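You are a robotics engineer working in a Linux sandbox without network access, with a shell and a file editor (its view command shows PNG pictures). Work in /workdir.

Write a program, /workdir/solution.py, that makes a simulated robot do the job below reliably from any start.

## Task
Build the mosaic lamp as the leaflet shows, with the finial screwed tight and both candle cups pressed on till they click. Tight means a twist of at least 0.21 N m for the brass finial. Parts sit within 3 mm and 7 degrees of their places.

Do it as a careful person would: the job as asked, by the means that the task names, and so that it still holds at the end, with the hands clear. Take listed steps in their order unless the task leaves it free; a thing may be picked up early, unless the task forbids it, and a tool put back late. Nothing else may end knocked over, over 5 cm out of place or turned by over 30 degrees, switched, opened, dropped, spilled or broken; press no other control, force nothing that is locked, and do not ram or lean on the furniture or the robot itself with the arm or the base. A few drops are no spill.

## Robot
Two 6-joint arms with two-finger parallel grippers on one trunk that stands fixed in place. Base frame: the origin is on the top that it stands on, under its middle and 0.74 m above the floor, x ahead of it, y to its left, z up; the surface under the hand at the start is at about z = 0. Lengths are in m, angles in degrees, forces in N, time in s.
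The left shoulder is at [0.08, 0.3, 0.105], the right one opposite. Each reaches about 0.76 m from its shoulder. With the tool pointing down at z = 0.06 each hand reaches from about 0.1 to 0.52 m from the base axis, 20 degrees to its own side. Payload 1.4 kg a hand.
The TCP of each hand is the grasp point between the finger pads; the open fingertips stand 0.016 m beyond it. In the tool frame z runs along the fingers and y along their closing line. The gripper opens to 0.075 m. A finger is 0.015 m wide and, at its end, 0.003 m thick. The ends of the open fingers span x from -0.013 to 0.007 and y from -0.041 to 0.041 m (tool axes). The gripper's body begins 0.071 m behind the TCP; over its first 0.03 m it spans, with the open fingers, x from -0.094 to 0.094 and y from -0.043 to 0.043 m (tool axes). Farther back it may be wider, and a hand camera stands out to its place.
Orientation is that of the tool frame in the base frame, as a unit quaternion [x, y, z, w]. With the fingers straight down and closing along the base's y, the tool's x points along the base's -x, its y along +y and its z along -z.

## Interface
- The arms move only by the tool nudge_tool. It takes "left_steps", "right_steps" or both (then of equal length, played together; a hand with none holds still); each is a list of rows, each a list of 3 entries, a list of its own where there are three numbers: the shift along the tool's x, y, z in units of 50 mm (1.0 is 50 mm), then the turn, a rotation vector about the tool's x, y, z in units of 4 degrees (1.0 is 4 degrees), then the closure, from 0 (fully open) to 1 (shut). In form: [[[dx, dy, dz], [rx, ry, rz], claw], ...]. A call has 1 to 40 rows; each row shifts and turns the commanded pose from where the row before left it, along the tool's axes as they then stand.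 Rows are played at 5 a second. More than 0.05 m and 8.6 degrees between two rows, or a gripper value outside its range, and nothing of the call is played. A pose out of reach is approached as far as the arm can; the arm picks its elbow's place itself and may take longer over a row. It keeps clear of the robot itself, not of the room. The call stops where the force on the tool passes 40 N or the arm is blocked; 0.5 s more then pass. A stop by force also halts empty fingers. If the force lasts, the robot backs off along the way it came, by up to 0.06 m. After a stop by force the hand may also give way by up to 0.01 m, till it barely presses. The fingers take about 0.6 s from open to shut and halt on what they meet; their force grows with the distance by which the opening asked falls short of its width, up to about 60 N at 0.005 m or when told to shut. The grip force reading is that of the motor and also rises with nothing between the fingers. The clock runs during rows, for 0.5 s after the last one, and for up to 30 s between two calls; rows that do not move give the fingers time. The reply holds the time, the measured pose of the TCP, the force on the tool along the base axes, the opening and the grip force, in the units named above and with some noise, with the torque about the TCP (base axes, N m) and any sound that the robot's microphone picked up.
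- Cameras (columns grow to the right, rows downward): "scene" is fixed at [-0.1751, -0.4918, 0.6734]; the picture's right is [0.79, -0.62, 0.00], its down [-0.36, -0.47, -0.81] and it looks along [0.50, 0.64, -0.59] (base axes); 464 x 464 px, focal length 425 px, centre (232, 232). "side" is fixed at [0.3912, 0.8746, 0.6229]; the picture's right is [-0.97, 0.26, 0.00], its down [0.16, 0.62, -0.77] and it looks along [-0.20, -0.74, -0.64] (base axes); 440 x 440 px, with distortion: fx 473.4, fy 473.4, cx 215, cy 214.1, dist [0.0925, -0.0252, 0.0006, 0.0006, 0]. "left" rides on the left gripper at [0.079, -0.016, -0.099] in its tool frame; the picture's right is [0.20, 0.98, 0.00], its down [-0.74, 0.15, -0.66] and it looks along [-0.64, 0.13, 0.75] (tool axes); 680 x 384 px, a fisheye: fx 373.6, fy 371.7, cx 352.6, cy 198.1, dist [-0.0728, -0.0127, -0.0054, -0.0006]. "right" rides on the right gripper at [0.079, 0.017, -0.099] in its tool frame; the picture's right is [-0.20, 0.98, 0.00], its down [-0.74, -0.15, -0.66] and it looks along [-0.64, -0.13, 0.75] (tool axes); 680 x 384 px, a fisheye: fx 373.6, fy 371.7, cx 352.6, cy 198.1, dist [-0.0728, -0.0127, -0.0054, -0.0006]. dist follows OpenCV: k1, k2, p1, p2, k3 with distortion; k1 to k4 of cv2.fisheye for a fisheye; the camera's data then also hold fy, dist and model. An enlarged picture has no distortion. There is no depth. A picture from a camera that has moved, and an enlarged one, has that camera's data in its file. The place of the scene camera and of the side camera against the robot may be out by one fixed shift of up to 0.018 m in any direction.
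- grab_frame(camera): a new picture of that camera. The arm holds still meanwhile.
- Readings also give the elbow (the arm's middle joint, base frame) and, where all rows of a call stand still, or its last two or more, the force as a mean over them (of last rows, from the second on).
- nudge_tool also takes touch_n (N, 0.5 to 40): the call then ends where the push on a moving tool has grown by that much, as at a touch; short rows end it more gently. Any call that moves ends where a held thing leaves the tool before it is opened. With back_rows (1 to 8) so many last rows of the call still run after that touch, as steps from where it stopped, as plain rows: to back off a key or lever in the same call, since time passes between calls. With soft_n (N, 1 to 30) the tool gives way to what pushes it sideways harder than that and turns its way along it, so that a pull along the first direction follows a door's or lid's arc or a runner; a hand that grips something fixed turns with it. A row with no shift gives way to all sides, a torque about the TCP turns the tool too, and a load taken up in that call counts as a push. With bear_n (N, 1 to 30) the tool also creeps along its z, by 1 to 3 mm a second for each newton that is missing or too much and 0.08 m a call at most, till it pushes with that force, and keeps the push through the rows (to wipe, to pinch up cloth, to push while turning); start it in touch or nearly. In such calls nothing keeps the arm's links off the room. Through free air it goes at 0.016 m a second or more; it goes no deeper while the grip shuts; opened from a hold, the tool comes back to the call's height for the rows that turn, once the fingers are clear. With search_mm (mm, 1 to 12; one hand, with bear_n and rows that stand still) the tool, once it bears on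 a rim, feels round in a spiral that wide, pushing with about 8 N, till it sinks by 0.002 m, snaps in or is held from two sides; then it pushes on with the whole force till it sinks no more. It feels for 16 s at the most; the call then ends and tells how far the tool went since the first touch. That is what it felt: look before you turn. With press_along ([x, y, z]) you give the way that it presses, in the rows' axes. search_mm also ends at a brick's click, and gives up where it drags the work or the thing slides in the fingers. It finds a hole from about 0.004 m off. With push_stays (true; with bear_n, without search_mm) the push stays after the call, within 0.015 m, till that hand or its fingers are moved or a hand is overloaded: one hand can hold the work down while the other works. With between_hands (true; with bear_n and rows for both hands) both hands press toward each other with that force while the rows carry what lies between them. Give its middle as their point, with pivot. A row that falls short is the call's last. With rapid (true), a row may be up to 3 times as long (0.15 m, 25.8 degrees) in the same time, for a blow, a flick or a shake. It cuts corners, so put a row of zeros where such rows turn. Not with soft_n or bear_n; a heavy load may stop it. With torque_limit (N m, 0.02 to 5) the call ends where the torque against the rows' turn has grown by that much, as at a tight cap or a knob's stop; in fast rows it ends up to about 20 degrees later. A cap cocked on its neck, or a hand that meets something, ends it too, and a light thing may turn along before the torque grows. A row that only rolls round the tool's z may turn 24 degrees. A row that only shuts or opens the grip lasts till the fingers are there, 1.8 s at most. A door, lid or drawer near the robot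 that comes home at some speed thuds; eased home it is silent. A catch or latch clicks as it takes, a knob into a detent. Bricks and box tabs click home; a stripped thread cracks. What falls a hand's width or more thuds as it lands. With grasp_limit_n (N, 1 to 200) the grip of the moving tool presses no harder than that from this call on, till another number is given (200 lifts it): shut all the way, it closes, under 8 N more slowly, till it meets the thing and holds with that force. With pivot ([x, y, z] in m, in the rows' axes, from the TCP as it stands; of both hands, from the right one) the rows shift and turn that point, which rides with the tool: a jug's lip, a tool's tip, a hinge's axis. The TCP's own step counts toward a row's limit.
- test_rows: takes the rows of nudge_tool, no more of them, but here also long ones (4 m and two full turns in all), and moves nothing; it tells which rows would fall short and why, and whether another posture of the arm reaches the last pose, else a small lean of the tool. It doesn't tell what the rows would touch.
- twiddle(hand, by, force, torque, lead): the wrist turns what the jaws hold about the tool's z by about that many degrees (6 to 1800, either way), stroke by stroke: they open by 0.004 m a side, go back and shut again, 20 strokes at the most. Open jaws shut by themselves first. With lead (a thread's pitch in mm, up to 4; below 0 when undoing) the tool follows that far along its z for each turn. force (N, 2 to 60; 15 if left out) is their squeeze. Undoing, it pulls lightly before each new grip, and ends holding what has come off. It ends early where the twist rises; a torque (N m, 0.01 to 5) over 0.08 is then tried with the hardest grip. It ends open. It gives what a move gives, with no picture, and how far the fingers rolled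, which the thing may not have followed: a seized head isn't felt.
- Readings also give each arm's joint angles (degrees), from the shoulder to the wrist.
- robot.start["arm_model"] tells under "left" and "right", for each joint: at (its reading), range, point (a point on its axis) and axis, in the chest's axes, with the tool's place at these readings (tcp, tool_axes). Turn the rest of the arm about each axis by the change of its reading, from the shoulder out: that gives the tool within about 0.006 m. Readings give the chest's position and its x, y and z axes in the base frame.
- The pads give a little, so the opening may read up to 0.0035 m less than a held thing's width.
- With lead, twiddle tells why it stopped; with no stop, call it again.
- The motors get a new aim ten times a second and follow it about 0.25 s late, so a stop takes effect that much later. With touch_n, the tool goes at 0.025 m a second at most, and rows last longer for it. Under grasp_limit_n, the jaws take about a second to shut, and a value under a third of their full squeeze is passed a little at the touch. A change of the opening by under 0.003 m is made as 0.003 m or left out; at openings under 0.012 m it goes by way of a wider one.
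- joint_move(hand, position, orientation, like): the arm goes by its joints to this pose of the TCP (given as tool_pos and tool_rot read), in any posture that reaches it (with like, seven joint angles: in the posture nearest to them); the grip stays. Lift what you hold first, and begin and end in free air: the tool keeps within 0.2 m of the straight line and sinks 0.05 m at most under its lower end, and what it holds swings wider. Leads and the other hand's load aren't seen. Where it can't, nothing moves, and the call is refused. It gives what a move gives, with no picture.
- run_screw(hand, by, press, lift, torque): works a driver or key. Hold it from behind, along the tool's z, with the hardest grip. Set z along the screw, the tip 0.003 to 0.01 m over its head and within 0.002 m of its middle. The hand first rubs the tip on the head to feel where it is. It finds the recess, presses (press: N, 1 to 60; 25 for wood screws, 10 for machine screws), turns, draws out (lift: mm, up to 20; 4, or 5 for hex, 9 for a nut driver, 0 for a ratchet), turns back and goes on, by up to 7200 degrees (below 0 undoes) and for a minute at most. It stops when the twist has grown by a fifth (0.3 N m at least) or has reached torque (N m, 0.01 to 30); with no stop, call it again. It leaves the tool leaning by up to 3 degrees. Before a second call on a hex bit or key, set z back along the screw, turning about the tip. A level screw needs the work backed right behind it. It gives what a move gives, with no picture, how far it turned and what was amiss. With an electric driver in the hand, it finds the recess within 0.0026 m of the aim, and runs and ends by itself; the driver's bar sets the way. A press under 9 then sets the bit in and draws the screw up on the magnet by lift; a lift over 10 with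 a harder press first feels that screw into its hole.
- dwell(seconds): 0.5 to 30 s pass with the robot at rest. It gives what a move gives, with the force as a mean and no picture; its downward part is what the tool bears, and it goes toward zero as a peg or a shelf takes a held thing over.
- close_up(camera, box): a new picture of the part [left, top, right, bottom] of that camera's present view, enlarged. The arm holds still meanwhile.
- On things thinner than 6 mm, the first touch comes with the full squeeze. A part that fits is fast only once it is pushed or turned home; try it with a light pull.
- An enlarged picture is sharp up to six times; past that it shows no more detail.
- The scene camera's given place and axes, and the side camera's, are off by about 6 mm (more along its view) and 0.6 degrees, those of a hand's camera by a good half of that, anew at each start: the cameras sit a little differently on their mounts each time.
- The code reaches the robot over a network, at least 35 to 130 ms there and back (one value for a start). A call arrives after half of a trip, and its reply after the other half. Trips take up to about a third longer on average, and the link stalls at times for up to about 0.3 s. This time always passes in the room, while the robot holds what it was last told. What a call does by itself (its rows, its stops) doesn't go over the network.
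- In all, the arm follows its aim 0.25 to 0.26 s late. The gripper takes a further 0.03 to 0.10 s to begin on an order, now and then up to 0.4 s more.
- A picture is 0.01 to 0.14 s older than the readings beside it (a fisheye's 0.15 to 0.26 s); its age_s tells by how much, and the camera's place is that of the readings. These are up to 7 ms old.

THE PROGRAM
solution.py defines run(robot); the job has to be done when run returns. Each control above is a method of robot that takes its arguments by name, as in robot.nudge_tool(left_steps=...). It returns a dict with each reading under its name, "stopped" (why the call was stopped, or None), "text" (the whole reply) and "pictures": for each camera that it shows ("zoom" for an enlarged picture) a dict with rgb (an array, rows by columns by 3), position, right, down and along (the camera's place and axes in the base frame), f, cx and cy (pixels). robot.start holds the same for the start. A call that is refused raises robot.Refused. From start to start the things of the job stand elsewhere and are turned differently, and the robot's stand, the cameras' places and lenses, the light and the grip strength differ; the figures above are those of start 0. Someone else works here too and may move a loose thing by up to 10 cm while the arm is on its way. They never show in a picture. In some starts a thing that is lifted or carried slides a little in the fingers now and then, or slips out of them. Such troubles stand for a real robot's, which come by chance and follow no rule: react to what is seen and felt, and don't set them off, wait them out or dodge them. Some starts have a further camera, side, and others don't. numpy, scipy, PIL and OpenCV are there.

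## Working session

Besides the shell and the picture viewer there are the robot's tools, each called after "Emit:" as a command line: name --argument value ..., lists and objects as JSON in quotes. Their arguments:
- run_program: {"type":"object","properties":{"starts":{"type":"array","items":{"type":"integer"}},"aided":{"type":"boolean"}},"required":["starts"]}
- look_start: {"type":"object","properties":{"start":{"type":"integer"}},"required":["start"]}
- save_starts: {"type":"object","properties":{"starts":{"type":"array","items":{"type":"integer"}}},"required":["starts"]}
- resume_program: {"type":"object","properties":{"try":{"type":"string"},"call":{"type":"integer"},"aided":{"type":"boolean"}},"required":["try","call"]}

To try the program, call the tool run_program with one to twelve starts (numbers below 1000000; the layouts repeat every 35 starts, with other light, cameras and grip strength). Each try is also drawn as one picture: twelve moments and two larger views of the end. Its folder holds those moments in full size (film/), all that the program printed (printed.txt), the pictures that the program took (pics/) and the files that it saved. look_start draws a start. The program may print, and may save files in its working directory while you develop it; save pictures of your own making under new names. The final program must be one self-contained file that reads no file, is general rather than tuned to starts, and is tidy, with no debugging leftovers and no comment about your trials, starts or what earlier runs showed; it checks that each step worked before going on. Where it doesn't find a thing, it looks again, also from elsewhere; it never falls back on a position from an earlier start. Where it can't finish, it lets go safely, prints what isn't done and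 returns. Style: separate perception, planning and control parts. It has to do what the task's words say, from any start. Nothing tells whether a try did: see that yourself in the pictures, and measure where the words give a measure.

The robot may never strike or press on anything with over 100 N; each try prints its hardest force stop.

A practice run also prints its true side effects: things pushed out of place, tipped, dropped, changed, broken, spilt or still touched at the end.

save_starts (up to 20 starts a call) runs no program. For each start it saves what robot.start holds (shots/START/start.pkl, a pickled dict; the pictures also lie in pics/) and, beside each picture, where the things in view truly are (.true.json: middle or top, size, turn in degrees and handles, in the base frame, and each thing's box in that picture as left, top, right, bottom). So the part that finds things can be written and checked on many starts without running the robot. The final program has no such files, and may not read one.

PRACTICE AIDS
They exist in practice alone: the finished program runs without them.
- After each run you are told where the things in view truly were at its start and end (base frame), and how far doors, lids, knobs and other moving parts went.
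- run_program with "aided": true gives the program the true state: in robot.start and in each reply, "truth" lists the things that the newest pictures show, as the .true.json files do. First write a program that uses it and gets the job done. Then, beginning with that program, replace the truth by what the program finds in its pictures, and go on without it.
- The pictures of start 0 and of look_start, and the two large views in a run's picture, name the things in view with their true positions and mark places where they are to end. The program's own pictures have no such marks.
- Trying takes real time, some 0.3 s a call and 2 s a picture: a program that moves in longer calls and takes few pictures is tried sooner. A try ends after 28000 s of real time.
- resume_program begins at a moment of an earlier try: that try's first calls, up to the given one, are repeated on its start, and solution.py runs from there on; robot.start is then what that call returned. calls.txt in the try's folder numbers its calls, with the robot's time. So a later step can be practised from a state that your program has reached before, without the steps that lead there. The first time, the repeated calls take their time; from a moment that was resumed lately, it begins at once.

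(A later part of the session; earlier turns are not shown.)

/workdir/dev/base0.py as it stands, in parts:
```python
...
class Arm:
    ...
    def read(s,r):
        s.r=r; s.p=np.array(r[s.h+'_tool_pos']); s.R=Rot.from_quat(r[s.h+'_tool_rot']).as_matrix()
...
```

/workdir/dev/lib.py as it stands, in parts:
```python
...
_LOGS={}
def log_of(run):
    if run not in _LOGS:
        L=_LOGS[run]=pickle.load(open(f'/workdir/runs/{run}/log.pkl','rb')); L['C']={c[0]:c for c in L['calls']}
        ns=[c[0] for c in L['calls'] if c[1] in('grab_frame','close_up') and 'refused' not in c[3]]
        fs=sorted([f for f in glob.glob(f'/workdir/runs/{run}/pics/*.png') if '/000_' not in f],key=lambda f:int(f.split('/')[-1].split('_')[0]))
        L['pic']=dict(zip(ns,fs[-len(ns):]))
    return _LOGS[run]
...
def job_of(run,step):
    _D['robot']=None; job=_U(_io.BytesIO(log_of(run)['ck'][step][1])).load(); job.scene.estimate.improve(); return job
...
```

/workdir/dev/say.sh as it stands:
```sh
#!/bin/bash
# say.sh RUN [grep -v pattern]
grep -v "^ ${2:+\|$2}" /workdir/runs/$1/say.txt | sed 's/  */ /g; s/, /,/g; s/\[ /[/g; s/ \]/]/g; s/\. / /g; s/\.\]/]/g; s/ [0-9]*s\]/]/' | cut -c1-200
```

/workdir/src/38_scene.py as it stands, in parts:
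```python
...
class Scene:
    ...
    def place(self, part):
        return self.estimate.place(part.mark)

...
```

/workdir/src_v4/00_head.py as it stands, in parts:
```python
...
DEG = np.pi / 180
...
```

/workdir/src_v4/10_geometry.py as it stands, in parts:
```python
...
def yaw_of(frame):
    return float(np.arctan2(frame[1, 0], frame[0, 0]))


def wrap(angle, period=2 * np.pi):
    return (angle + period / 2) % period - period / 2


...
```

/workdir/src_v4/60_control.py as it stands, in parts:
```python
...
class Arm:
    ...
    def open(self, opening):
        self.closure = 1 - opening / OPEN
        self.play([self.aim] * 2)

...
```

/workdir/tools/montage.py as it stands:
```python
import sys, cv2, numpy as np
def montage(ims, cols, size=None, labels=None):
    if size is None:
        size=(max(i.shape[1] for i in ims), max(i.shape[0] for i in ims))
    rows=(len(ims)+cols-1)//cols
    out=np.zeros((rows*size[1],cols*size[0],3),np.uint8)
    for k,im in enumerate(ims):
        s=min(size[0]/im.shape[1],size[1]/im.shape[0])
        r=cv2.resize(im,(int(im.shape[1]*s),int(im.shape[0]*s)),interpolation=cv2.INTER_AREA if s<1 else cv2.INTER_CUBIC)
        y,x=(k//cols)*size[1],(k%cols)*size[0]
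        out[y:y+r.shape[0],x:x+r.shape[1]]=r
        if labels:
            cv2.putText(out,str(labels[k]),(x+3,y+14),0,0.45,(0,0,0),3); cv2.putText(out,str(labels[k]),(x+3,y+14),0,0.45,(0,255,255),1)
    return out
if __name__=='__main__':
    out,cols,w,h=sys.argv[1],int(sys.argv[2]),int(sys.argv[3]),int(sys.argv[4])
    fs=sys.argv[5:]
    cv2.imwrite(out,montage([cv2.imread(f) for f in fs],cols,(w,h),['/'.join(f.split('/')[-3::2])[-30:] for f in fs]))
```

Emit:
run_program --starts '[3,6,8,17,20,22,23,26,27,29]' --aided true

```text
start 3: the program ran to its end; ended at 1056 s after 541 calls; force stops 0; side effects: none; picture: runs/018_start3/film.png
truly, at the start (base frame, m): brass bell middle [0.335, 0.27, 0.02], turned -90.0 degrees; blue eye bead middle [0.185, 0.19, 0.021], turned -90.0 degrees; brass collar middle [0.335, 0.11, 0.01], turned -90.0 degrees; two-armed bracket middle [0.26, 0.195, 0.016], turned -90.0 degrees; red bead middle [0.185, 0.275, 0.016], turned -90.0 degrees; votive candle middle [0.272, -0.281, 0.02], turned 46.0 degrees; mosaic shade middle [0.34, -0.28, 0.039], turned -90.0 degrees; votive candle middle [0.239, -0.393, 0.02], turned -175.0 degrees; mosaic shade middle [0.34, -0.39, 0.039], turned -90.0 degrees; brass finial middle [0.185, 0.11, 0.024], turned 90.0 degrees; candle cup middle [0.178, -0.28, 0.018], turned 90.0 degrees; candle cup middle [0.178, -0.39, 0.018], turned 90.0 degrees; yellow t-shirt middle [0.335, 0.434, 0.035], its own corners (two of the hem, then the upper outer ends) [[0.356, 0.344, 0.014], [0.369, 0.429, 0.002], [0.407, 0.504, 0.001], [0.245, 0.395, 0.004]], the middle of its top edge [0.294, 0.52, 0.004], 22% lying open; green shade tray middle [0.26, -0.335, 0.007], turned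 -90.0 degrees; green stem tray middle [0.26, 0.195, 0.007], turned -90.0 degrees; lamp leaflet middle [0.526, -0.119, 0.133], turned -91.0 degrees
truly, at the end (base frame, m): brass bell middle [0.284, -0.07, 0.046], turned -165.0 degrees; blue eye bead middle [0.285, -0.071, 0.079], turned -99.0 degrees; brass collar middle [0.285, -0.071, 0.102], turned -69.0 degrees; two-armed bracket middle [0.285, -0.07, 0.12], turned -90.0 degrees; red bead middle [0.285, -0.07, 0.136], turned 49.0 degrees; votive candle middle [0.283, 0.009, 0.153], turned 138.0 degrees; mosaic shade middle [0.285, -0.15, 0.175], turned -47.0 degrees; votive candle middle [0.285, -0.15, 0.153], turned -174.0 degrees; mosaic shade middle [0.284, 0.011, 0.175], turned 2.0 degrees; brass finial middle [0.285, -0.07, 0.167], turned 42.0 degrees; candle cup middle [0.285, -0.15, 0.133], turned -69.0 degrees; candle cup middle [0.284, 0.01, 0.133], turned 139.0 degrees; yellow t-shirt middle [0.335, 0.434, 0.035], its own corners (two of the hem, then the upper outer ends) [[0.356, 0.344, 0.014], [0.369, 0.429, 0.002], [0.407, 0.504, 0.001], [0.245, 0.395, 0.004]], the middle of its top edge [0.294, 0.52, 0.004], 22% lying open; green shade tray middle [0.26, -0.335, 0.007], turned -90.0 degrees; orange napkin middle [0.319, -0.567, 0.018], its own corners [[0.327, -0.548, 0.001], [0.421, -0.593, 0.001], [0.231, -0.557, 0.04], [0.183, -0.553, 0.001]], 22% lying open; green stem tray middle [0.26, 0.195, 0.007], turned -90.0 degrees
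Attempt 1 at the bracket failed: the bracket is not where it was.
The lamp is built.
[540 1051s] placed 1 [-0.6  0.2 -0.6 -0.   0.  -0. ] [284, 11, 140, 2, 0] | real 2028 s

start 6: the program ran to its end; ended at 1026 s after 549 calls; force stops 0; side effects: none; picture: runs/018_start6/film.png
truly, at the start (base frame, m): brass bell middle [0.335, 0.27, 0.02], turned -90.0 degrees; blue eye bead middle [0.185, 0.19, 0.021], turned -90.0 degrees; brass collar middle [0.335, 0.11, 0.01], turned -90.0 degrees; two-armed bracket middle [0.26, 0.195, 0.016], turned -90.0 degrees; red bead middle [0.185, 0.275, 0.016], turned -90.0 degrees; votive candle middle [0.28, -0.295, 0.02], turned -2.0 degrees; mosaic shade middle [0.347, -0.263, 0.039], turned -89.0 degrees; votive candle middle [0.266, -0.374, 0.02], turned -89.0 degrees; mosaic shade middle [0.348, -0.373, 0.039], turned -89.0 degrees; brass finial middle [0.185, 0.11, 0.024], turned 90.0 degrees; candle cup middle [0.185, -0.265, 0.018], turned 91.0 degrees; candle cup middle [0.186, -0.375, 0.018], turned 91.0 degrees; yellow t-shirt middle [0.335, 0.434, 0.035], its own corners (two of the hem, then the upper outer ends) [[0.356, 0.344, 0.014], [0.369, 0.429, 0.002], [0.407, 0.504, 0.001], [0.245, 0.395, 0.004]], the middle of its top edge [0.294, 0.52, 0.004], 22% lying open; green shade tray middle [0.267, -0.319, 0.007], turned -89.0 degrees; green stem tray middle [0.26, 0.195, 0.007], turned -90.0 degrees; lamp leaflet middle [0.533, -0.1, 0.133], turned -90.0 degrees
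truly, at the end (base frame, m): brass bell middle [0.284, -0.07, 0.046], turned 171.0 degrees; blue eye bead middle [0.285, -0.071, 0.079], turned -130.0 degrees; brass collar middle [0.285, -0.07, 0.102], turned -90.0 degrees; two-armed bracket middle [0.285, -0.07, 0.12], turned -89.0 degrees; votive candle middle [0.285, -0.15, 0.153], turned -10.0 degrees; mosaic shade middle [0.283, 0.01, 0.175], turned -68.0 degrees; votive candle middle [0.283, 0.01, 0.153], turned -28.0 degrees; mosaic shade middle [0.285, -0.15, 0.175], turned -8.0 degrees; brass finial middle [0.285, -0.07, 0.167], turned 48.0 degrees; candle cup middle [0.286, -0.15, 0.133], turned -167.0 degrees; candle cup middle [0.284, 0.01, 0.133], turned -127.0 degrees; yellow t-shirt middle [0.335, 0.434, 0.035], its own corners (two of the hem, then the upper outer ends) [[0.356, 0.344, 0.014], [0.369, 0.429, 0.002], [0.407, 0.504, 0.001], [0.245, 0.395, 0.004]], the middle of its top edge [0.294, 0.52, 0.004], 22% lying open; green shade tray middle [0.268, -0.319, 0.007], turned -89.0 degrees; orange napkin middle [0.319, -0.567, 0.018], its own corners [[0.327, -0.548, 0.001], [0.421, -0.593, 0.001], [0.231, -0.557, 0.04], [0.183, -0.553, 0.001]], 22% lying open; green stem tray middle [0.26, 0.195, 0.007], turned -90.0 degrees; lamp foot middle [0.285, -0.07, 0.08], turned -90.0 degrees
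The lamp is built.
[548 1021s] placed 1 [-0.7  0.5 -0.5  0.1 -0.1 -0. ] [283, 10, 140, -68, 0] | real 1967 s

start 8: the program ran to its end; ended at 966 s after 530 calls; force stops 0; side effects: none; picture: runs/018_start8/film.png
truly, at the start (base frame, m): brass bell middle [0.335, 0.27, 0.02], turned -90.0 degrees; blue eye bead middle [0.185, 0.19, 0.021], turned -90.0 degrees; brass collar middle [0.335, 0.11, 0.01], turned -90.0 degrees; two-armed bracket middle [0.26, 0.195, 0.016], turned -90.0 degrees; red bead middle [0.185, 0.275, 0.016], turned -90.0 degrees; votive candle middle [0.258, -0.28, 0.02], turned -90.0 degrees; mosaic shade middle [0.34, -0.28, 0.039], turned -90.0 degrees; votive candle middle [0.273, -0.364, 0.02], turned -154.0 degrees; mosaic shade middle [0.34, -0.39, 0.039], turned -90.0 degrees; brass finial middle [0.185, 0.11, 0.024], turned 90.0 degrees; candle cup middle [0.178, -0.28, 0.018], turned 90.0 degrees; candle cup middle [0.178, -0.39, 0.018], turned 90.0 degrees; yellow t-shirt middle [0.335, 0.434, 0.035], its own corners (two of the hem, then the upper outer ends) [[0.356, 0.344, 0.014], [0.369, 0.429, 0.002], [0.407, 0.504, 0.001], [0.245, 0.395, 0.004]], the middle of its top edge [0.294, 0.52, 0.004], 22% lying open; green shade tray middle [0.26, -0.335, 0.007], turned -90.0 degrees; green stem tray middle [0.26, 0.195, 0.007], turned -90.0 degrees; lamp leaflet middle [0.531, -0.097, 0.133], turned -90.0 degrees
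truly, at the end (base frame, m): brass bell middle [0.284, -0.07, 0.046], turned 81.0 degrees; blue eye bead middle [0.286, -0.07, 0.079], turned -130.0 degrees; brass collar middle [0.286, -0.07, 0.102], turned -88.0 degrees; two-armed bracket middle [0.285, -0.07, 0.12], turned -90.0 degrees; red bead middle [0.286, -0.07, 0.136], turned -132.0 degrees; votive candle middle [0.285, 0.01, 0.153], turned 10.0 degrees; mosaic shade middle [0.285, 0.01, 0.175], turned -60.0 degrees; votive candle middle [0.284, -0.15, 0.153], turned -115.0 degrees; mosaic shade middle [0.284, -0.15, 0.175], turned -10.0 degrees; brass finial middle [0.285, -0.07, 0.167], turned 36.0 degrees; candle cup middle [0.286, 0.01, 0.133], turned -151.0 degrees; candle cup middle [0.285, -0.15, 0.133], turned 139.0 degrees; green shade tray middle [0.26, -0.335, 0.007], turned -90.0 degrees; yellow t-shirt middle [0.335, 0.434, 0.035], its own corners (two of the hem, then the upper outer ends) [[0.356, 0.344, 0.014], [0.369, 0.429, 0.002], [0.407, 0.504, 0.001], [0.245, 0.395, 0.004]], the middle of its top edge [0.294, 0.52, 0.004], 22% lying open; orange napkin middle [0.319, -0.567, 0.018], its own corners [[0.327, -0.548, 0.001], [0.421, -0.593, 0.001], [0.231, -0.557, 0.04], [0.183, -0.553, 0.001]], 22% lying open; green stem tray middle [0.26, 0.195, 0.007], turned -90.0 degrees
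The lamp is built.
[529 961s] placed 1 [-0.  -0.4 -0.3  0.1 -0.1  0. ] [285, 10, 140, -60, 0] | real 1884 s

start 17: the program ran to its end; ended at 990 s after 548 calls; force stops 0; side effects: none; picture: runs/018_start17/film.png
truly, at the start (base frame, m): brass bell middle [0.335, 0.27, 0.02], turned -90.0 degrees; blue eye bead middle [0.185, 0.19, 0.021], turned -90.0 degrees; brass collar middle [0.335, 0.11, 0.01], turned -90.0 degrees; two-armed bracket middle [0.26, 0.195, 0.016], turned -90.0 degrees; red bead middle [0.185, 0.275, 0.016], turned -90.0 degrees; votive candle middle [0.255, -0.297, 0.02], turned -7.0 degrees; mosaic shade middle [0.349, -0.288, 0.039], turned -92.0 degrees; votive candle middle [0.263, -0.395, 0.02], turned -92.0 degrees; mosaic shade middle [0.345, -0.398, 0.039], turned -92.0 degrees; brass finial middle [0.185, 0.11, 0.024], turned 90.0 degrees; candle cup middle [0.187, -0.282, 0.018], turned 88.0 degrees; candle cup middle [0.183, -0.392, 0.018], turned 88.0 degrees; yellow t-shirt middle [0.335, 0.434, 0.035], its own corners (two of the hem, then the upper outer ends) [[0.356, 0.344, 0.014], [0.369, 0.429, 0.002], [0.407, 0.504, 0.001], [0.245, 0.395, 0.004]], the middle of its top edge [0.294, 0.52, 0.004], 22% lying open; green shade tray middle [0.267, -0.34, 0.007], turned -92.0 degrees; green stem tray middle [0.26, 0.195, 0.007], turned -90.0 degrees; lamp leaflet middle [0.531, -0.068, 0.133], turned -94.0 degrees
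truly, at the end (base frame, m): brass bell middle [0.284, -0.07, 0.046], turned 171.0 degrees; blue eye bead middle [0.285, -0.07, 0.079], turned 120.0 degrees; brass collar middle [0.285, -0.07, 0.102], turned -62.0 degrees; two-armed bracket middle [0.285, -0.07, 0.12], turned -89.0 degrees; red bead middle [0.286, -0.07, 0.136], turned -127.0 degrees; votive candle middle [0.285, -0.149, 0.153], turned -25.0 degrees; mosaic shade middle [0.282, 0.011, 0.175], turned -40.0 degrees; votive candle middle [0.283, 0.01, 0.153], turned -31.0 degrees; mosaic shade middle [0.285, -0.149, 0.175], turned -10.0 degrees; brass finial middle [0.285, -0.07, 0.167], turned 38.0 degrees; candle cup middle [0.286, -0.15, 0.133], turned 90.0 degrees; candle cup middle [0.284, 0.01, 0.133], turned -109.0 degrees; yellow t-shirt middle [0.335, 0.434, 0.035], its own corners (two of the hem, then the upper outer ends) [[0.356, 0.344, 0.014], [0.369, 0.429, 0.002], [0.407, 0.504, 0.001], [0.245, 0.395, 0.004]], the middle of its top edge [0.294, 0.52, 0.004], 22% lying open; green shade tray middle [0.267, -0.34, 0.007], turned -92.0 degrees; orange napkin middle [0.319, -0.567, 0.018], its own corners [[0.327, -0.548, 0.001], [0.421, -0.593, 0.001], [0.231, -0.557, 0.04], [0.183, -0.553, 0.001]], 22% lying open; green stem tray middle [0.26, 0.195, 0.007], turned -90.0 degrees
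Attempt 1 at the cup failed: the cup is not where it was.
The lamp is built.
[547 985s] placed 1 [-0.8  0.5 -0.4  0.2 -0.1 -0. ] [282, 11, 140, -40, 0] | real 2003 s

start 20: the program ran to its end; ended at 1016 s after 533 calls; force stops 0; side effects: none; picture: runs/018_start20/film.png
truly, at the start (base frame, m): brass bell middle [0.335, 0.27, 0.02], turned -90.0 degrees; blue eye bead middle [0.185, 0.19, 0.021], turned -90.0 degrees; brass collar middle [0.335, 0.11, 0.01], turned -90.0 degrees; two-armed bracket middle [0.26, 0.195, 0.016], turned -90.0 degrees; red bead middle [0.185, 0.275, 0.016], turned -90.0 degrees; votive candle middle [0.254, -0.277, 0.02], turned -88.0 degrees; mosaic shade middle [0.336, -0.273, 0.039], turned -88.0 degrees; votive candle middle [0.265, -0.342, 0.02], turned 81.0 degrees; mosaic shade middle [0.34, -0.383, 0.039], turned -88.0 degrees; brass finial middle [0.185, 0.11, 0.024], turned 90.0 degrees; candle cup middle [0.174, -0.28, 0.018], turned 92.0 degrees; candle cup middle [0.178, -0.39, 0.018], turned 92.0 degrees; yellow t-shirt middle [0.335, 0.434, 0.035], its own corners (two of the hem, then the upper outer ends) [[0.356, 0.344, 0.014], [0.369, 0.429, 0.002], [0.407, 0.504, 0.001], [0.245, 0.395, 0.004]], the middle of its top edge [0.294, 0.52, 0.004], 22% lying open; green shade tray middle [0.258, -0.331, 0.007], turned -88.0 degrees; green stem tray middle [0.26, 0.195, 0.007], turned -90.0 degrees; lamp leaflet middle [0.514, -0.09, 0.133], turned -90.0 degrees
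truly, at the end (base frame, m): brass bell middle [0.284, -0.07, 0.046], turned -169.0 degrees; blue eye bead middle [0.285, -0.07, 0.079], turned 116.0 degrees; brass collar middle [0.286, -0.07, 0.102], turned -71.0 degrees; two-armed bracket middle [0.285, -0.07, 0.12], turned -90.0 degrees; red bead middle [0.286, -0.07, 0.136], turned -117.0 degrees; votive candle middle [0.284, 0.01, 0.153], turned 13.0 degrees; mosaic shade middle [0.283, 0.01, 0.175], turned -57.0 degrees; votive candle middle [0.284, -0.15, 0.153], turned 151.0 degrees; mosaic shade middle [0.284, -0.15, 0.175], turned -5.0 degrees; brass finial middle [0.285, -0.07, 0.167], turned 49.0 degrees; candle cup middle [0.285, -0.15, 0.133], turned -82.0 degrees; candle cup middle [0.285, 0.01, 0.134], turned -111.0 degrees; green shade tray middle [0.258, -0.331, 0.007], turned -88.0 degrees; yellow t-shirt middle [0.335, 0.434, 0.035], its own corners (two of the hem, then the upper outer ends) [[0.356, 0.344, 0.014], [0.369, 0.429, 0.002], [0.407, 0.504, 0.001], [0.245, 0.395, 0.004]], the middle of its top edge [0.294, 0.52, 0.004], 22% lying open; orange napkin middle [0.319, -0.567, 0.018], its own corners [[0.327, -0.548, 0.001], [0.421, -0.593, 0.001], [0.231, -0.557, 0.04], [0.183, -0.553, 0.001]], 22% lying open; green stem tray middle [0.26, 0.195, 0.007], turned -90.0 degrees
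The lamp is built.
[532 1012s] placed 1 [-0.6  0.4 -0.5  0.2 -1.2  0. ] [283, 10, 139, -57, 1] | real 1966 s

start 22: the program ran to its end; ended at 1002 s after 533 calls; force stops 0; side effects: none; picture: runs/018_start22/film.png
truly, at the start (base frame, m): brass bell middle [0.335, 0.27, 0.02], turned -90.0 degrees; blue eye bead middle [0.185, 0.19, 0.021], turned -90.0 degrees; brass collar middle [0.335, 0.11, 0.01], turned -90.0 degrees; two-armed bracket middle [0.26, 0.195, 0.016], turned -90.0 degrees; red bead middle [0.185, 0.275, 0.016], turned -90.0 degrees; votive candle middle [0.264, -0.31, 0.02], turned 40.0 degrees; mosaic shade middle [0.349, -0.263, 0.039], turned -89.0 degrees; votive candle middle [0.288, -0.372, 0.02], turned -175.0 degrees; mosaic shade middle [0.35, -0.373, 0.039], turned -89.0 degrees; brass finial middle [0.185, 0.11, 0.024], turned 90.0 degrees; candle cup middle [0.187, -0.265, 0.018], turned 91.0 degrees; candle cup middle [0.188, -0.375, 0.018], turned 91.0 degrees; yellow t-shirt middle [0.335, 0.434, 0.035], its own corners (two of the hem, then the upper outer ends) [[0.356, 0.344, 0.014], [0.369, 0.429, 0.002], [0.407, 0.504, 0.001], [0.245, 0.395, 0.004]], the middle of its top edge [0.294, 0.52, 0.004], 22% lying open; green shade tray middle [0.269, -0.319, 0.007], turned -89.0 degrees; green stem tray middle [0.26, 0.195, 0.007], turned -90.0 degrees; lamp leaflet middle [0.529, -0.055, 0.133], turned -94.0 degrees
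truly, at the end (base frame, m): brass bell middle [0.284, -0.07, 0.046], turned 170.0 degrees; blue eye bead middle [0.284, -0.07, 0.079], turned 11.0 degrees; brass collar middle [0.285, -0.071, 0.102], turned -72.0 degrees; two-armed bracket middle [0.285, -0.07, 0.12], turned -89.0 degrees; red bead middle [0.284, -0.07, 0.136], turned 50.0 degrees; votive candle middle [0.285, -0.15, 0.153], turned 122.0 degrees; mosaic shade middle [0.284, -0.15, 0.175], turned -47.0 degrees; votive candle middle [0.283, 0.01, 0.153], turned -104.0 degrees; mosaic shade middle [0.283, 0.01, 0.175], turned -28.0 degrees; brass finial middle [0.285, -0.07, 0.167], turned 50.0 degrees; candle cup middle [0.286, -0.15, 0.133], turned 136.0 degrees; candle cup middle [0.284, 0.01, 0.133], turned -124.0 degrees; yellow t-shirt middle [0.335, 0.434, 0.035], its own corners (two of the hem, then the upper outer ends) [[0.356, 0.344, 0.014], [0.369, 0.429, 0.002], [0.407, 0.504, 0.001], [0.245, 0.395, 0.004]], the middle of its top edge [0.294, 0.52, 0.004], 22% lying open; green shade tray middle [0.269, -0.319, 0.007], turned -89.0 degrees; orange napkin middle [0.319, -0.567, 0.018], its own corners [[0.327, -0.548, 0.001], [0.421, -0.593, 0.001], [0.231, -0.557, 0.04], [0.183, -0.553, 0.001]], 22% lying open; green stem tray middle [0.26, 0.195, 0.007], turned -90.0 degrees
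The lamp is built.
[532 997s] placed 1 [-0.3  0.4 -0.6 -0.  -0.1  0. ] [283, 10, 140, -28, 0] | real 2009 s

start 23: the program ran to its end; ended at 1044 s after 573 calls; force stops 0; side effects: none; picture: runs/018_start23/film.png
truly, at the start (base frame, m): brass bell middle [0.335, 0.27, 0.02], turned -90.0 degrees; blue eye bead middle [0.185, 0.19, 0.021], turned -90.0 degrees; brass collar middle [0.335, 0.11, 0.01], turned -90.0 degrees; two-armed bracket middle [0.26, 0.195, 0.016], turned -90.0 degrees; red bead middle [0.185, 0.275, 0.016], turned -90.0 degrees; votive candle middle [0.258, -0.275, 0.02], turned -94.0 degrees; mosaic shade middle [0.34, -0.281, 0.039], turned -94.0 degrees; votive candle middle [0.249, -0.385, 0.02], turned -94.0 degrees; mosaic shade middle [0.331, -0.391, 0.039], turned -94.0 degrees; brass finial middle [0.185, 0.11, 0.024], turned 90.0 degrees; candle cup middle [0.178, -0.269, 0.018], turned 86.0 degrees; candle cup middle [0.17, -0.379, 0.018], turned 86.0 degrees; yellow t-shirt middle [0.335, 0.434, 0.035], its own corners (two of the hem, then the upper outer ends) [[0.356, 0.344, 0.014], [0.369, 0.429, 0.002], [0.407, 0.504, 0.001], [0.245, 0.395, 0.004]], the middle of its top edge [0.294, 0.52, 0.004], 22% lying open; green shade tray middle [0.256, -0.33, 0.007], turned -94.0 degrees; green stem tray middle [0.26, 0.195, 0.007], turned -90.0 degrees; lamp leaflet middle [0.536, -0.071, 0.133], turned -91.0 degrees
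truly, at the end (base frame, m): brass bell middle [0.285, -0.071, 0.046], turned -5.0 degrees; blue eye bead middle [0.284, -0.07, 0.079], turned 10.0 degrees; brass collar middle [0.286, -0.07, 0.102], turned -99.0 degrees; two-armed bracket middle [0.285, -0.07, 0.12], turned -90.0 degrees; red bead middle [0.285, -0.069, 0.136], turned 60.0 degrees; votive candle middle [0.284, -0.15, 0.153], turned -53.0 degrees; mosaic shade middle [0.284, 0.01, 0.175], turned -53.0 degrees; votive candle middle [0.284, 0.01, 0.153], turned -33.0 degrees; mosaic shade middle [0.284, -0.15, 0.175], turned -74.0 degrees; brass finial middle [0.285, -0.07, 0.167], turned 38.0 degrees; candle cup middle [0.285, -0.15, 0.133], turned -173.0 degrees; candle cup middle [0.285, 0.01, 0.133], turned -132.0 degrees; yellow t-shirt middle [0.335, 0.434, 0.035], its own corners (two of the hem, then the upper outer ends) [[0.356, 0.344, 0.014], [0.369, 0.429, 0.002], [0.407, 0.504, 0.001], [0.245, 0.395, 0.004]], the middle of its top edge [0.294, 0.52, 0.004], 22% lying open; green shade tray middle [0.256, -0.33, 0.007], turned -94.0 degrees; orange napkin middle [0.319, -0.567, 0.018], its own corners [[0.327, -0.548, 0.001], [0.421, -0.593, 0.001], [0.231, -0.557, 0.04], [0.183, -0.553, 0.001]], 22% lying open; green stem tray middle [0.26, 0.195, 0.007], turned -90.0 degrees
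Attempt 1 at the bell failed: the bell is not where it was.
The lamp is built.
[572 1039s] placed 1 [-0.7  0.7 -0.5  0.1 -0.1  0. ] [284, 10, 140, -53, 0] | real 2042 s

start 26: the program ran to its end; ended at 489 s after 267 calls; force stops 0; side effects: none; picture: runs/018_start26/film.png
truly, at the start (base frame, m): brass bell middle [0.335, 0.27, 0.02], turned -90.0 degrees; blue eye bead middle [0.185, 0.19, 0.021], turned -90.0 degrees; brass collar middle [0.335, 0.11, 0.01], turned -90.0 degrees; two-armed bracket middle [0.261, 0.218, 0.016], turned -86.0 degrees; red bead middle [0.185, 0.275, 0.016], turned -90.0 degrees; votive candle middle [0.265, -0.307, 0.02], turned -94.0 degrees; mosaic shade middle [0.329, -0.272, 0.039], turned -89.0 degrees; votive candle middle [0.262, -0.387, 0.02], turned -122.0 degrees; mosaic shade middle [0.331, -0.382, 0.039], turned -89.0 degrees; brass finial middle [0.185, 0.11, 0.024], turned 90.0 degrees; candle cup middle [0.167, -0.275, 0.018], turned 91.0 degrees; candle cup middle [0.169, -0.385, 0.018], turned 91.0 degrees; yellow t-shirt middle [0.335, 0.434, 0.035], its own corners (two of the hem, then the upper outer ends) [[0.356, 0.344, 0.014], [0.369, 0.429, 0.002], [0.407, 0.504, 0.001], [0.245, 0.395, 0.004]], the middle of its top edge [0.294, 0.52, 0.004], 22% lying open; green shade tray middle [0.25, -0.328, 0.007], turned -89.0 degrees; green stem tray middle [0.26, 0.195, 0.007], turned -90.0 degrees; lamp leaflet middle [0.504, -0.055, 0.133], turned -91.0 degrees
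truly, at the end (base frame, m): brass bell middle [0.284, -0.069, 0.046], turned -179.0 degrees; blue eye bead middle [0.285, -0.07, 0.079], turned -99.0 degrees; brass collar middle [0.285, -0.071, 0.102], turned -109.0 degrees; two-armed bracket middle [0.285, -0.07, 0.12], turned -90.0 degrees; red bead middle [0.184, 0.267, 0.018], turned -103.0 degrees; votive candle middle [0.265, -0.307, 0.02], turned -94.0 degrees; mosaic shade middle [0.329, -0.272, 0.039], turned -89.0 degrees; votive candle middle [0.262, -0.387, 0.02], turned -122.0 degrees; mosaic shade middle [0.331, -0.382, 0.039], turned -89.0 degrees; brass finial middle [0.185, 0.11, 0.024], turned 90.0 degrees; candle cup middle [0.167, -0.275, 0.018], turned 91.0 degrees; candle cup middle [0.169, -0.385, 0.018], turned 91.0 degrees; yellow t-shirt middle [0.335, 0.434, 0.035], its own corners (two of the hem, then the upper outer ends) [[0.356, 0.344, 0.014], [0.369, 0.429, 0.002], [0.407, 0.504, 0.001], [0.245, 0.395, 0.004]], the middle of its top edge [0.294, 0.52, 0.004], 22% lying open; green shade tray middle [0.25, -0.328, 0.007], turned -89.0 degrees; orange napkin middle [0.319, -0.567, 0.018], its own corners [[0.327, -0.548, 0.001], [0.421, -0.593, 0.001], [0.231, -0.557, 0.04], [0.183, -0.553, 0.001]], 22% lying open; green stem tray middle [0.26, 0.195, 0.007], turned -90.0 degrees
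Attempt 1 at the red bead failed: the part slipped out of the fingers.
Attempt 2 at the red bead failed: there is no room to set the red bead down.
Attempt 3 at the red bead failed: there is no room to set the red bead down.
Attempt 4 at the red bead failed: there is no room to set the red bead down.
Attempt 5 at the red bead failed: there is no room to set the red bead down.
Attempt 6 at the red bead failed: there is no room to set the red bead down.
Attempt 7 at the red bead failed: there is no room to set the red bead down.
Attempt 8 at the red bead failed: there is no room to set the red bead down.
Stopped, as there is no room to set the red bead down.  Not built in: red bead, finial, cup, cup, candle, candle, shade, shade.
[263 477s] lowered [-0.6  0.6 14.9  0.7  0.4  0.1] [ 0.7 -0.5  2.8] | real 1107 s

start 27: the program ran to its end; ended at 1126 s after 615 calls; force stops 0; side effects: none; picture: runs/018_start27/film.png
truly, at the start (base frame, m): brass bell middle [0.335, 0.27, 0.02], turned -90.0 degrees; blue eye bead middle [0.185, 0.19, 0.021], turned -90.0 degrees; brass collar middle [0.335, 0.11, 0.01], turned -90.0 degrees; two-armed bracket middle [0.26, 0.195, 0.016], turned -90.0 degrees; red bead middle [0.185, 0.275, 0.016], turned -90.0 degrees; votive candle middle [0.243, -0.287, 0.02], turned -147.0 degrees; mosaic shade middle [0.341, -0.275, 0.039], turned -95.0 degrees; votive candle middle [0.244, -0.349, 0.02], turned -165.0 degrees; mosaic shade middle [0.33, -0.384, 0.039], turned -95.0 degrees; brass finial middle [0.185, 0.11, 0.024], turned 90.0 degrees; candle cup middle [0.18, -0.259, 0.018], turned 85.0 degrees; candle cup middle [0.169, -0.369, 0.018], turned 85.0 degrees; yellow t-shirt middle [0.335,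 0.434, 0.035], its own corners (two of the hem, then the upper outer ends) [[0.356, 0.344, 0.014], [0.369, 0.429, 0.002], [0.407, 0.504, 0.001], [0.245, 0.395, 0.004]], the middle of its top edge [0.294, 0.52, 0.004], 22% lying open; green shade tray middle [0.256, -0.322, 0.007], turned -95.0 degrees; green stem tray middle [0.26, 0.195, 0.007], turned -90.0 degrees; lamp leaflet middle [0.53, -0.064, 0.133], turned -86.0 degrees
truly, at the end (base frame, m): brass bell middle [0.284, -0.07, 0.046], turned -156.0 degrees; blue eye bead middle [0.285, -0.071, 0.079], turned -141.0 degrees; brass collar middle [0.286, -0.07, 0.102], turned -61.0 degrees; two-armed bracket middle [0.285, -0.07, 0.12], turned -90.0 degrees; red bead middle [0.285, -0.071, 0.136], turned -120.0 degrees; votive candle middle [0.284, 0.011, 0.153], turned -157.0 degrees; mosaic shade middle [0.284, 0.011, 0.175], turned -66.0 degrees; votive candle middle [0.283, -0.15, 0.153], turned -85.0 degrees; mosaic shade middle [0.284, -0.15, 0.175], turned -78.0 degrees; brass finial middle [0.285, -0.07, 0.167], turned 47.0 degrees; candle cup middle [0.284, -0.15, 0.133], turned 62.0 degrees; candle cup middle [0.285, 0.01, 0.133], turned -169.0 degrees; yellow t-shirt middle [0.335, 0.434, 0.035], its own corners (two of the hem, then the upper outer ends) [[0.356, 0.344, 0.014], [0.369, 0.429, 0.002], [0.407, 0.504, 0.001], [0.245, 0.395, 0.004]], the middle of its top edge [0.294, 0.52, 0.004], 22% lying open; green shade tray middle [0.256, -0.322, 0.007], turned -95.0 degrees; orange napkin middle [0.319, -0.567, 0.018], its own corners [[0.327, -0.548, 0.001], [0.421, -0.593, 0.001], [0.231, -0.557, 0.04], [0.183, -0.553, 0.001]], 22% lying open; green stem tray middle [0.26, 0.195, 0.007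], turned -90.0 degrees
Attempt 1 at the blue bead failed: the blue bead is not where it was.
Attempt 1 at the cup failed: the part slipped out of the fingers.
The lamp is built.
[614 1121s] placed 1 [-0.5  0.4 -0.4  0.1  0.  -0. ] [284, 11, 140, -66, 0] | real 2262 s

start 29: the program ran to its end; ended at 1104 s after 644 calls; force stops 0; side effects: none; picture: runs/018_start29/film.png
truly, at the start (base frame, m): brass bell middle [0.335, 0.27, 0.02], turned -90.0 degrees; blue eye bead middle [0.185, 0.19, 0.021], turned -90.0 degrees; brass collar middle [0.335, 0.11, 0.01], turned -90.0 degrees; two-armed bracket middle [0.26, 0.195, 0.016], turned -90.0 degrees; red bead middle [0.185, 0.275, 0.016], turned -90.0 degrees; votive candle middle [0.239, -0.278, 0.02], turned 90.0 degrees; mosaic shade middle [0.334, -0.282, 0.039], turned -93.0 degrees; votive candle middle [0.247, -0.388, 0.02], turned -93.0 degrees; mosaic shade middle [0.329, -0.392, 0.039], turned -93.0 degrees; brass finial middle [0.185, 0.11, 0.024], turned 90.0 degrees; candle cup middle [0.172, -0.274, 0.018], turned 87.0 degrees; candle cup middle [0.167, -0.384, 0.018], turned 87.0 degrees; yellow t-shirt middle [0.335, 0.434, 0.035], its own corners (two of the hem, then the upper outer ends) [[0.356, 0.344, 0.014], [0.369, 0.429, 0.002], [0.407, 0.504, 0.001], [0.245, 0.395, 0.004]], the middle of its top edge [0.294, 0.52, 0.004], 22% lying open; green shade tray middle [0.251, -0.333, 0.007], turned -93.0 degrees; green stem tray middle [0.26, 0.195, 0.007], turned -90.0 degrees; lamp leaflet middle [0.543, -0.125, 0.133], turned -89.0 degrees
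truly, at the end (base frame, m): brass bell middle [0.284, -0.07, 0.046], turned 36.0 degrees; blue eye bead middle [0.285, -0.07, 0.079], turned 120.0 degrees; brass collar middle [0.286, -0.07, 0.102], turned -99.0 degrees; two-armed bracket middle [0.285, -0.07, 0.12], turned -90.0 degrees; red bead middle [0.286, -0.07, 0.136], turned -119.0 degrees; votive candle middle [0.285, -0.15, 0.153], turned 142.0 degrees; mosaic shade middle [0.284, 0.01, 0.175], turned -61.0 degrees; votive candle middle [0.284, 0.01, 0.153], turned -52.0 degrees; mosaic shade middle [0.284, -0.151, 0.175], turned -71.0 degrees; brass finial middle [0.285, -0.07, 0.167], turned 50.0 degrees; candle cup middle [0.285, -0.15, 0.133], turned 179.0 degrees; candle cup middle [0.285, 0.01, 0.134], turned -139.0 degrees; yellow t-shirt middle [0.335, 0.434, 0.035], its own corners (two of the hem, then the upper outer ends) [[0.356, 0.344, 0.014], [0.369, 0.429, 0.002], [0.407, 0.504, 0.001], [0.245, 0.395, 0.004]], the middle of its top edge [0.294, 0.52, 0.004], 22% lying open; green shade tray middle [0.251, -0.333, 0.007], turned -93.0 degrees; orange napkin middle [0.319, -0.567, 0.018], its own corners [[0.327, -0.548, 0.001], [0.421, -0.593, 0.001], [0.231, -0.557, 0.04], [0.183, -0.553, 0.001]], 22% lying open; green stem tray middle [0.26, 0.195, 0.007], turned -90.0 degrees
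Attempt 1 at the bell failed: the bell is not where it was.
Attempt 2 at the bell failed: the fingers met something beside the bell.
The lamp is built.
[643 1100s] placed 1 [ 0.1 -0.1 -0.3  0.2 -0.4  0. ] [284, 10, 140, -61, 0] | real 2099 s
```

```bash
cd /workdir; cat /tmp/b0.txt | cut -c1-120; cat > dev/t_end.py <<'E'
exec(open('/workdir/dev/lib.py').read())
import os
for run in sorted(os.listdir('/workdir/runs')):
    if run[:3] not in sys.argv[1:]: continue
    L=log_of(run); T={}
    for c in L['calls']:
        tr=c[3].get('truth') or []
        for t in tr:
            if t['centre'][2]>.04 : T[t['name'].split()[-1] if 'cup' in t['name'] or 'shade' in t['name'] or 'votive' in t['name'] else t['name'], 0 if not any(k in t['name'] for k in('cup','mosaic','votive')) else int(t['centre'][1]>(.18 if t['centre'][0]>.31 else -.07))]=t
    if ('lamp foot',0) not in T: continue
    f=np.array(T['lamp foot',0]['centre']); out=[]
    for k in('cup','candle','shade'):
        for s in(0,1):
            if (k,s) in T: t=T[k,s]; out.append('%s%d(%d,%d|%d)'%(k[:2],s,*np.round((np.array(t['centre'])-f-[0,.08*(2*s-1),0])[:2]*1e3),t['tilt']))
    say=[e[2] for e in L['ev'] if e[0]=='say']; st=[s.split('stem ')[1].split()[:2] for s in say if '] stem ' in s]
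    job=job_of(run,max(L['ck'])); sc=job.scene
    b=sc.parts[4]; 
    print(run,'brk',T.get(('two-armed bracket',0),{}).get('yaw'),'foot',T['lamp foot',0]['yaw'],'stem %.1f'%(sc.stem_yaw/DEG),[(round(float(a),1),round(float(c),2)) for a,c in st],'seen %.1f'%(wrap(yaw_of(sc.place(b))-90*DEG,np.pi)/DEG) if b.mark else '',*out); _LOGS.clear()
E
python3 dev/t_end.py 015 018; dev/say.sh 018_start26 "TEXT every\|confirm" | sed -n '/step 4/,$p' | head -24 | cut -c1-190
```

```text
017_start25 [[-3, 5, 3], [-3, 2, -8]] err 0.1 0.4 n 85 lost [] 149s 
017_start3 [[-2, 4, 7], [4, 3, -6]] err 0.1 0.5 n 88 lost [] 58s 
015_start15 [[-6, -3, -5], [-1, -6, -1]] err 0.3 0.4 n 89 lost [] 53s 
015_start16 [[-4, 1, -8], [4, 5, -3]] err 0.1 0.1 n 78 lost ['shade'] 55s 
015_start18 [[-6, -3, -5], [6, -4, 3]] err 0.3 0.4 n 91 lost [] 60s 
015_start19 [[0, 4, 6], [-6, -2, -6]] err 0.2 0.7 n 79 lost [] 171s 
015_start21 [[0, 5, 5], [3, 4, -5]] err 0.1 0.2 n 81 lost [] 71s 
017_start3  err 0.1 0.4 n 89 lost [] 72s 
013_start11 [[1, 4, -7], [8, 0, -4]] err 0.4 0.4 n 84 lost [] 58s 
013_start12 [[-6, -3, -5], [-2, 4, -6]] err 0.2 0.1 n 86 lost [] 58s 
013_start13 [[8, 2, -1], [-7, 1, -6]] err 0.2 0.2 n 85 lost [] 57s 
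013_start14 [[7, 1, -6], [-4, -4, -5]] err 0.2 0.2 n 86 lost [] 57s 
013_start15 [[5, 0, -7], [-8, 0, 3]] err 0.2 0.6 n 89 lost [] 59s 
013_start2 [[-5, -5, 3], [7, 4, -2]] err 0.2 0.2 n 94 lost [] 93s 
015_start11 [[6, 3, 5], [-7, 4, -1]] err 0.1 0.4 n 79 lost ['cup'] 62s 
015_start13 [[-9, 1, -2], [-4, 2, 8]] err 0.3 0.1 n 85 lost [] 66s 
015_start15 [[-8, 1, -3], [-5, 1, -7]] err 0.3 0.6 n 89 lost [] 65s 
015_start16 [[7, 2, -4], [-1, -1, 9]] err 0.4 0.1 n 77 lost ['shade'] 58s 
015_start18 [[-5, 2, 7], [-7, 3, 2]] err 0.2 0.2 n 91 lost [] 66s 
015_start19 [[7, 4, 0], [3, -2, -8]] err 0.3 0.2 n 80 lost [] 174s 
015_start21 [[4, -4, 6], [0, -5, 5]] err 0.1 0.2 n 81 lost [] 64s 
015_start24 [[0, -3, 8], [5, 4, -2]] err 0.1 0.3 n 83 lost ['blue bead'] 67s 
015_start11 brk -92.0 foot -90.0 stem -0.0 [(0.6, 0.89), (1.0, 0.8), (0.1, 0.86), (-1.0, 0.79), (1.2, 0.79), (-0.0, 0.86), (-1.0, 0.82)] seen -0.8 cu0(-3,0|0) cu1(3,0|0) ca0(-4,0|0) ca1(3,-1|0) sh0(-3,0|0)
015_start13 brk -91.0 foot -90.0 stem 0.1 [(0.1, 0.91), (1.0, 0.83), (-0.1, 0.85), (-0.9, 0.81)] seen -0.9 cu0(-1,0|0) cu1(0,0|0) ca0(-2,1|0) ca1(-1,-1|0) sh0(-1,0|0) sh1(-1,0|0)
015_start15 brk -90.0 foot -90.0 stem -0.8 [(0.6, 0.84), (-2.0, 0.86), (0.9, 0.8), (-2.3, 0.82)] seen -1.8 cu0(0,-1|6) cu1(1,0|0) ca0(1,-2|0) ca1(-112,79|0)
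015_start16 brk -92.0 foot -90.0 stem -1.1 [(-1.6, 0.82), (-2.1, 0.81), (0.0, 0.83), (-1.1, 0.78)] seen -2.0 cu0(-3,0|0) cu1(2,0|0) ca0(-4,0|0) ca1(1,0|0) sh0(-4,0|0) sh1(2,0|0)
015_start18 brk -91.0 foot -90.0 stem -0.4 [(0.3, 0.9), (-2.1, 0.82), (-0.2, 0.83), (-1.2, 0.75)] seen -1.4 cu0(-2,0|0) cu1(2,0|0) ca0(-3,0|0) ca1(2,-1|0) sh0(-3,0|0) sh1(2,0|0)
015_start19 brk 89.0 foot -90.0 stem -0.5 [(-3.3, 0.71), (-1.3, 0.75), (1.3, 0.86), (-1.8, 0.81)] seen -1.0 cu0(-1,0|0) cu1(1,0|0) ca0(-2,1|0) ca1(0,0|0) sh0(-1,1|0) sh1(1,0|0)
015_start21 brk -91.0 foot -90.0 stem 0.2 [(0.6, 0.85), (0.2, 0.83), (0.2, 0.84), (-0.7, 0.76)] seen -0.4 cu0(-1,0|0) cu1(1,0|0) ca0(-1,0|0) ca1(0,0|0) sh0(-1,0|0) sh1(0,0|0)
015_start24 brk -90.0 foot -90.0 stem 0.8 [(1.5, 0.8), (1.6, 0.8), (0.6, 0.86), (-0.7, 0.79)] seen 0.4 cu0(-1,0|0) cu1(0,0|0) ca0(-2,1|0) ca1(0,1|0) sh0(-2,1|0) sh1(0,1|0)
015_start25 brk 89.0 foot -90.0 stem 0.2 [(-0.6, 0.71), (-0.5, 0.7), (2.4, 0.79), (-1.1, 0.82)] seen -0.6 cu0(-2,0|0) cu1(1,0|0) ca0(-2,1|0) ca1(0,-1|0) sh0(-2,0|0) sh1(2,-1|0)
015_start28 brk -90.0 foot -90.0 stem -0.9 [(-1.1, 0.9), (-0.8, 0.84), (-0.2, 0.83), (-1.7, 0.79)] seen -0.4 cu0(0,0|0) cu1(0,0|0) ca0(0,1|0) ca1(-1,0|0) sh0(0,1|0) sh1(-1,0|0)
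018_start17 brk -89.0 foot -90.0 stem 0.0 [(0.2, 0.9), (-0.5, 0.87), (1.7, 0.82), (-1.1, 0.8)] seen 1.0 cu0(1,0|0) cu1(-1,0|0) ca0(0,1|0) ca1(-2,0|0) sh0(0,1|0) sh1(-3,1|0)
018_start20 brk -90.0 foot -90.0 stem -0.9 [(-1.1, 0.88), (-1.3, 0.85), (0.7, 0.81), (-2.1, 0.78)] seen -0.9 cu0(0,0|0) cu1(0,0|1) ca0(-1,0|0) ca1(-1,0|1) sh0(-1,0|0) sh1(-2,0|1)
018_start22 brk -89.0 foot -90.0 stem 0.4 [(0.1, 0.87), (1.8, 0.84), (-0.3, 0.84), (-1.1, 0.74)] seen 1.2 cu0(1,0|0) cu1(-1,0|0) ca0(0,0|0) ca1(-2,0|0) sh0(-1,0|0) sh1(-2,0|0)
018_start23 brk -90.0 foot -90.0 stem 0.1 [(0.2, 0.92), (0.7, 0.8), (0.1, 0.86), (-1.1, 0.79)] seen 0.6 cu0(0,0|0) cu1(0,0|0) ca0(-1,0|0) ca1(-1,0|0) sh0(-1,0|0) sh1(-1,0|0)
018_start26 brk -90.0 foot -90.0 stem -0.1 [(-1.6, 0.8), (2.3, 0.79), (-0.4, 0.85), (0.2, 0.73)] seen 0.6
018_start27 brk -90.0 foot -90.0 stem -0.6 [(-0.6, 0.86), (-0.6, 0.83), (0.2, 0.8), (-1.9, 0.76)] seen -0.7 cu0(-1,0|0) cu1(0,0|0) ca0(-2,0|0) ca1(-1,1|0) sh0(-1,0|0) sh1(-1,1|0)
018_start29 brk -90.0 foot -90.0 stem 0.5 [(0.6, 0.91), (2.2, 0.82), (0.3, 0.86), (-0.8, 0.83)] seen 0.6 cu0(0,0|0) cu1(0,0|0) ca0(0,0|0) ca1(-1,0|0) sh0(-1,-1|0) sh1(-1,0|0)
018_start3 brk -90.0 foot -90.0 stem -0.0 [(-0.3, 0.88), (1.1, 0.79), (-0.6, 0.84), (-1.5, 0.77), (0.5, 0.79), (-0.7, 0.86), (1.5, 0.73)] seen 0.4 cu0(0,0|0) cu1(-1,0|0) ca0(0,0|0) ca1(-2,-1|0) sh0(0,0|0) sh1(-1,1|0)
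018_start6 brk -89.0 foot -90.0 stem -0.3 [(-0.1, 0.89), (-0.8, 0.88), (1.6, 0.81), (-1.5, 0.8)] seen 0.5 cu0(1,0|0) cu1(-1,0|0) ca0(0,0|0) ca1(-2,0|0) sh0(0,0|0) sh1(-2,0|0)
018_start8 brk -90.0 foot -90.0 stem -1.7 [(-2.1, 0.9), (-1.6, 0.88), (-0.5, 0.82), (-2.2, 0.81)] seen -2.1 cu0(0,0|0) cu1(1,0|0) ca0(-1,0|0) ca1(0,0|0) sh0(-1,0|0) sh1(0,0|0)
[218] == step 4 red bead real 934
[219] plan red bead left -20 0.57 0.59
[227] shut 0.0294 [-0.2 0.7 -0.5 0 0.1 0.1]
[229] TEXT stopped in row 5 (left hand): the held thing left the tool; the commanded pose is now the measured one
[229] TROUBLE the part slipped out of the fingers [181,269,-3,-100,81]
[249] settle [(114,120),(66,123),(36,100),(73,299),(107,291),(31,121),(36,100),(115,123),(65,128),(66,126),(114,121),(144,93),(107,289),(73,298),(149,107),(144,92),(65,126),(115,121)] [0.87,
[249] found red bead [171 264.9 18.8] 73.24 [183,268,-4,-103,73]
[249] anyhow red bead right -90 0.23 0.23
[258] shut 0.0293 [-0.1 -0.2 1.3 0.2 0.1 -0.1]
[259] TROUBLE there is no room to set the red bead down [183,267,45,-103,73]
[259] TROUBLE there is no room to set the red bead down [183,267,45,-103,73]
[259] TROUBLE there is no room to set the red bead down [183,267,45,-103,73]
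[259] TROUBLE there is no room to set the red bead down [183,267,45,-103,73]
[259] TROUBLE there is no room to set the red bead down [183,267,45,-103,73]
[259] TROUBLE there is no room to set the red bead down [183,267,45,-103,73]
[259] TROUBLE there is no room to set the red bead down [183,267,45,-103,73]
[263] lowered [-0.6 0.6 14.9 0.7 0.4 0.1] [0.7 -0.5 2.8]
```

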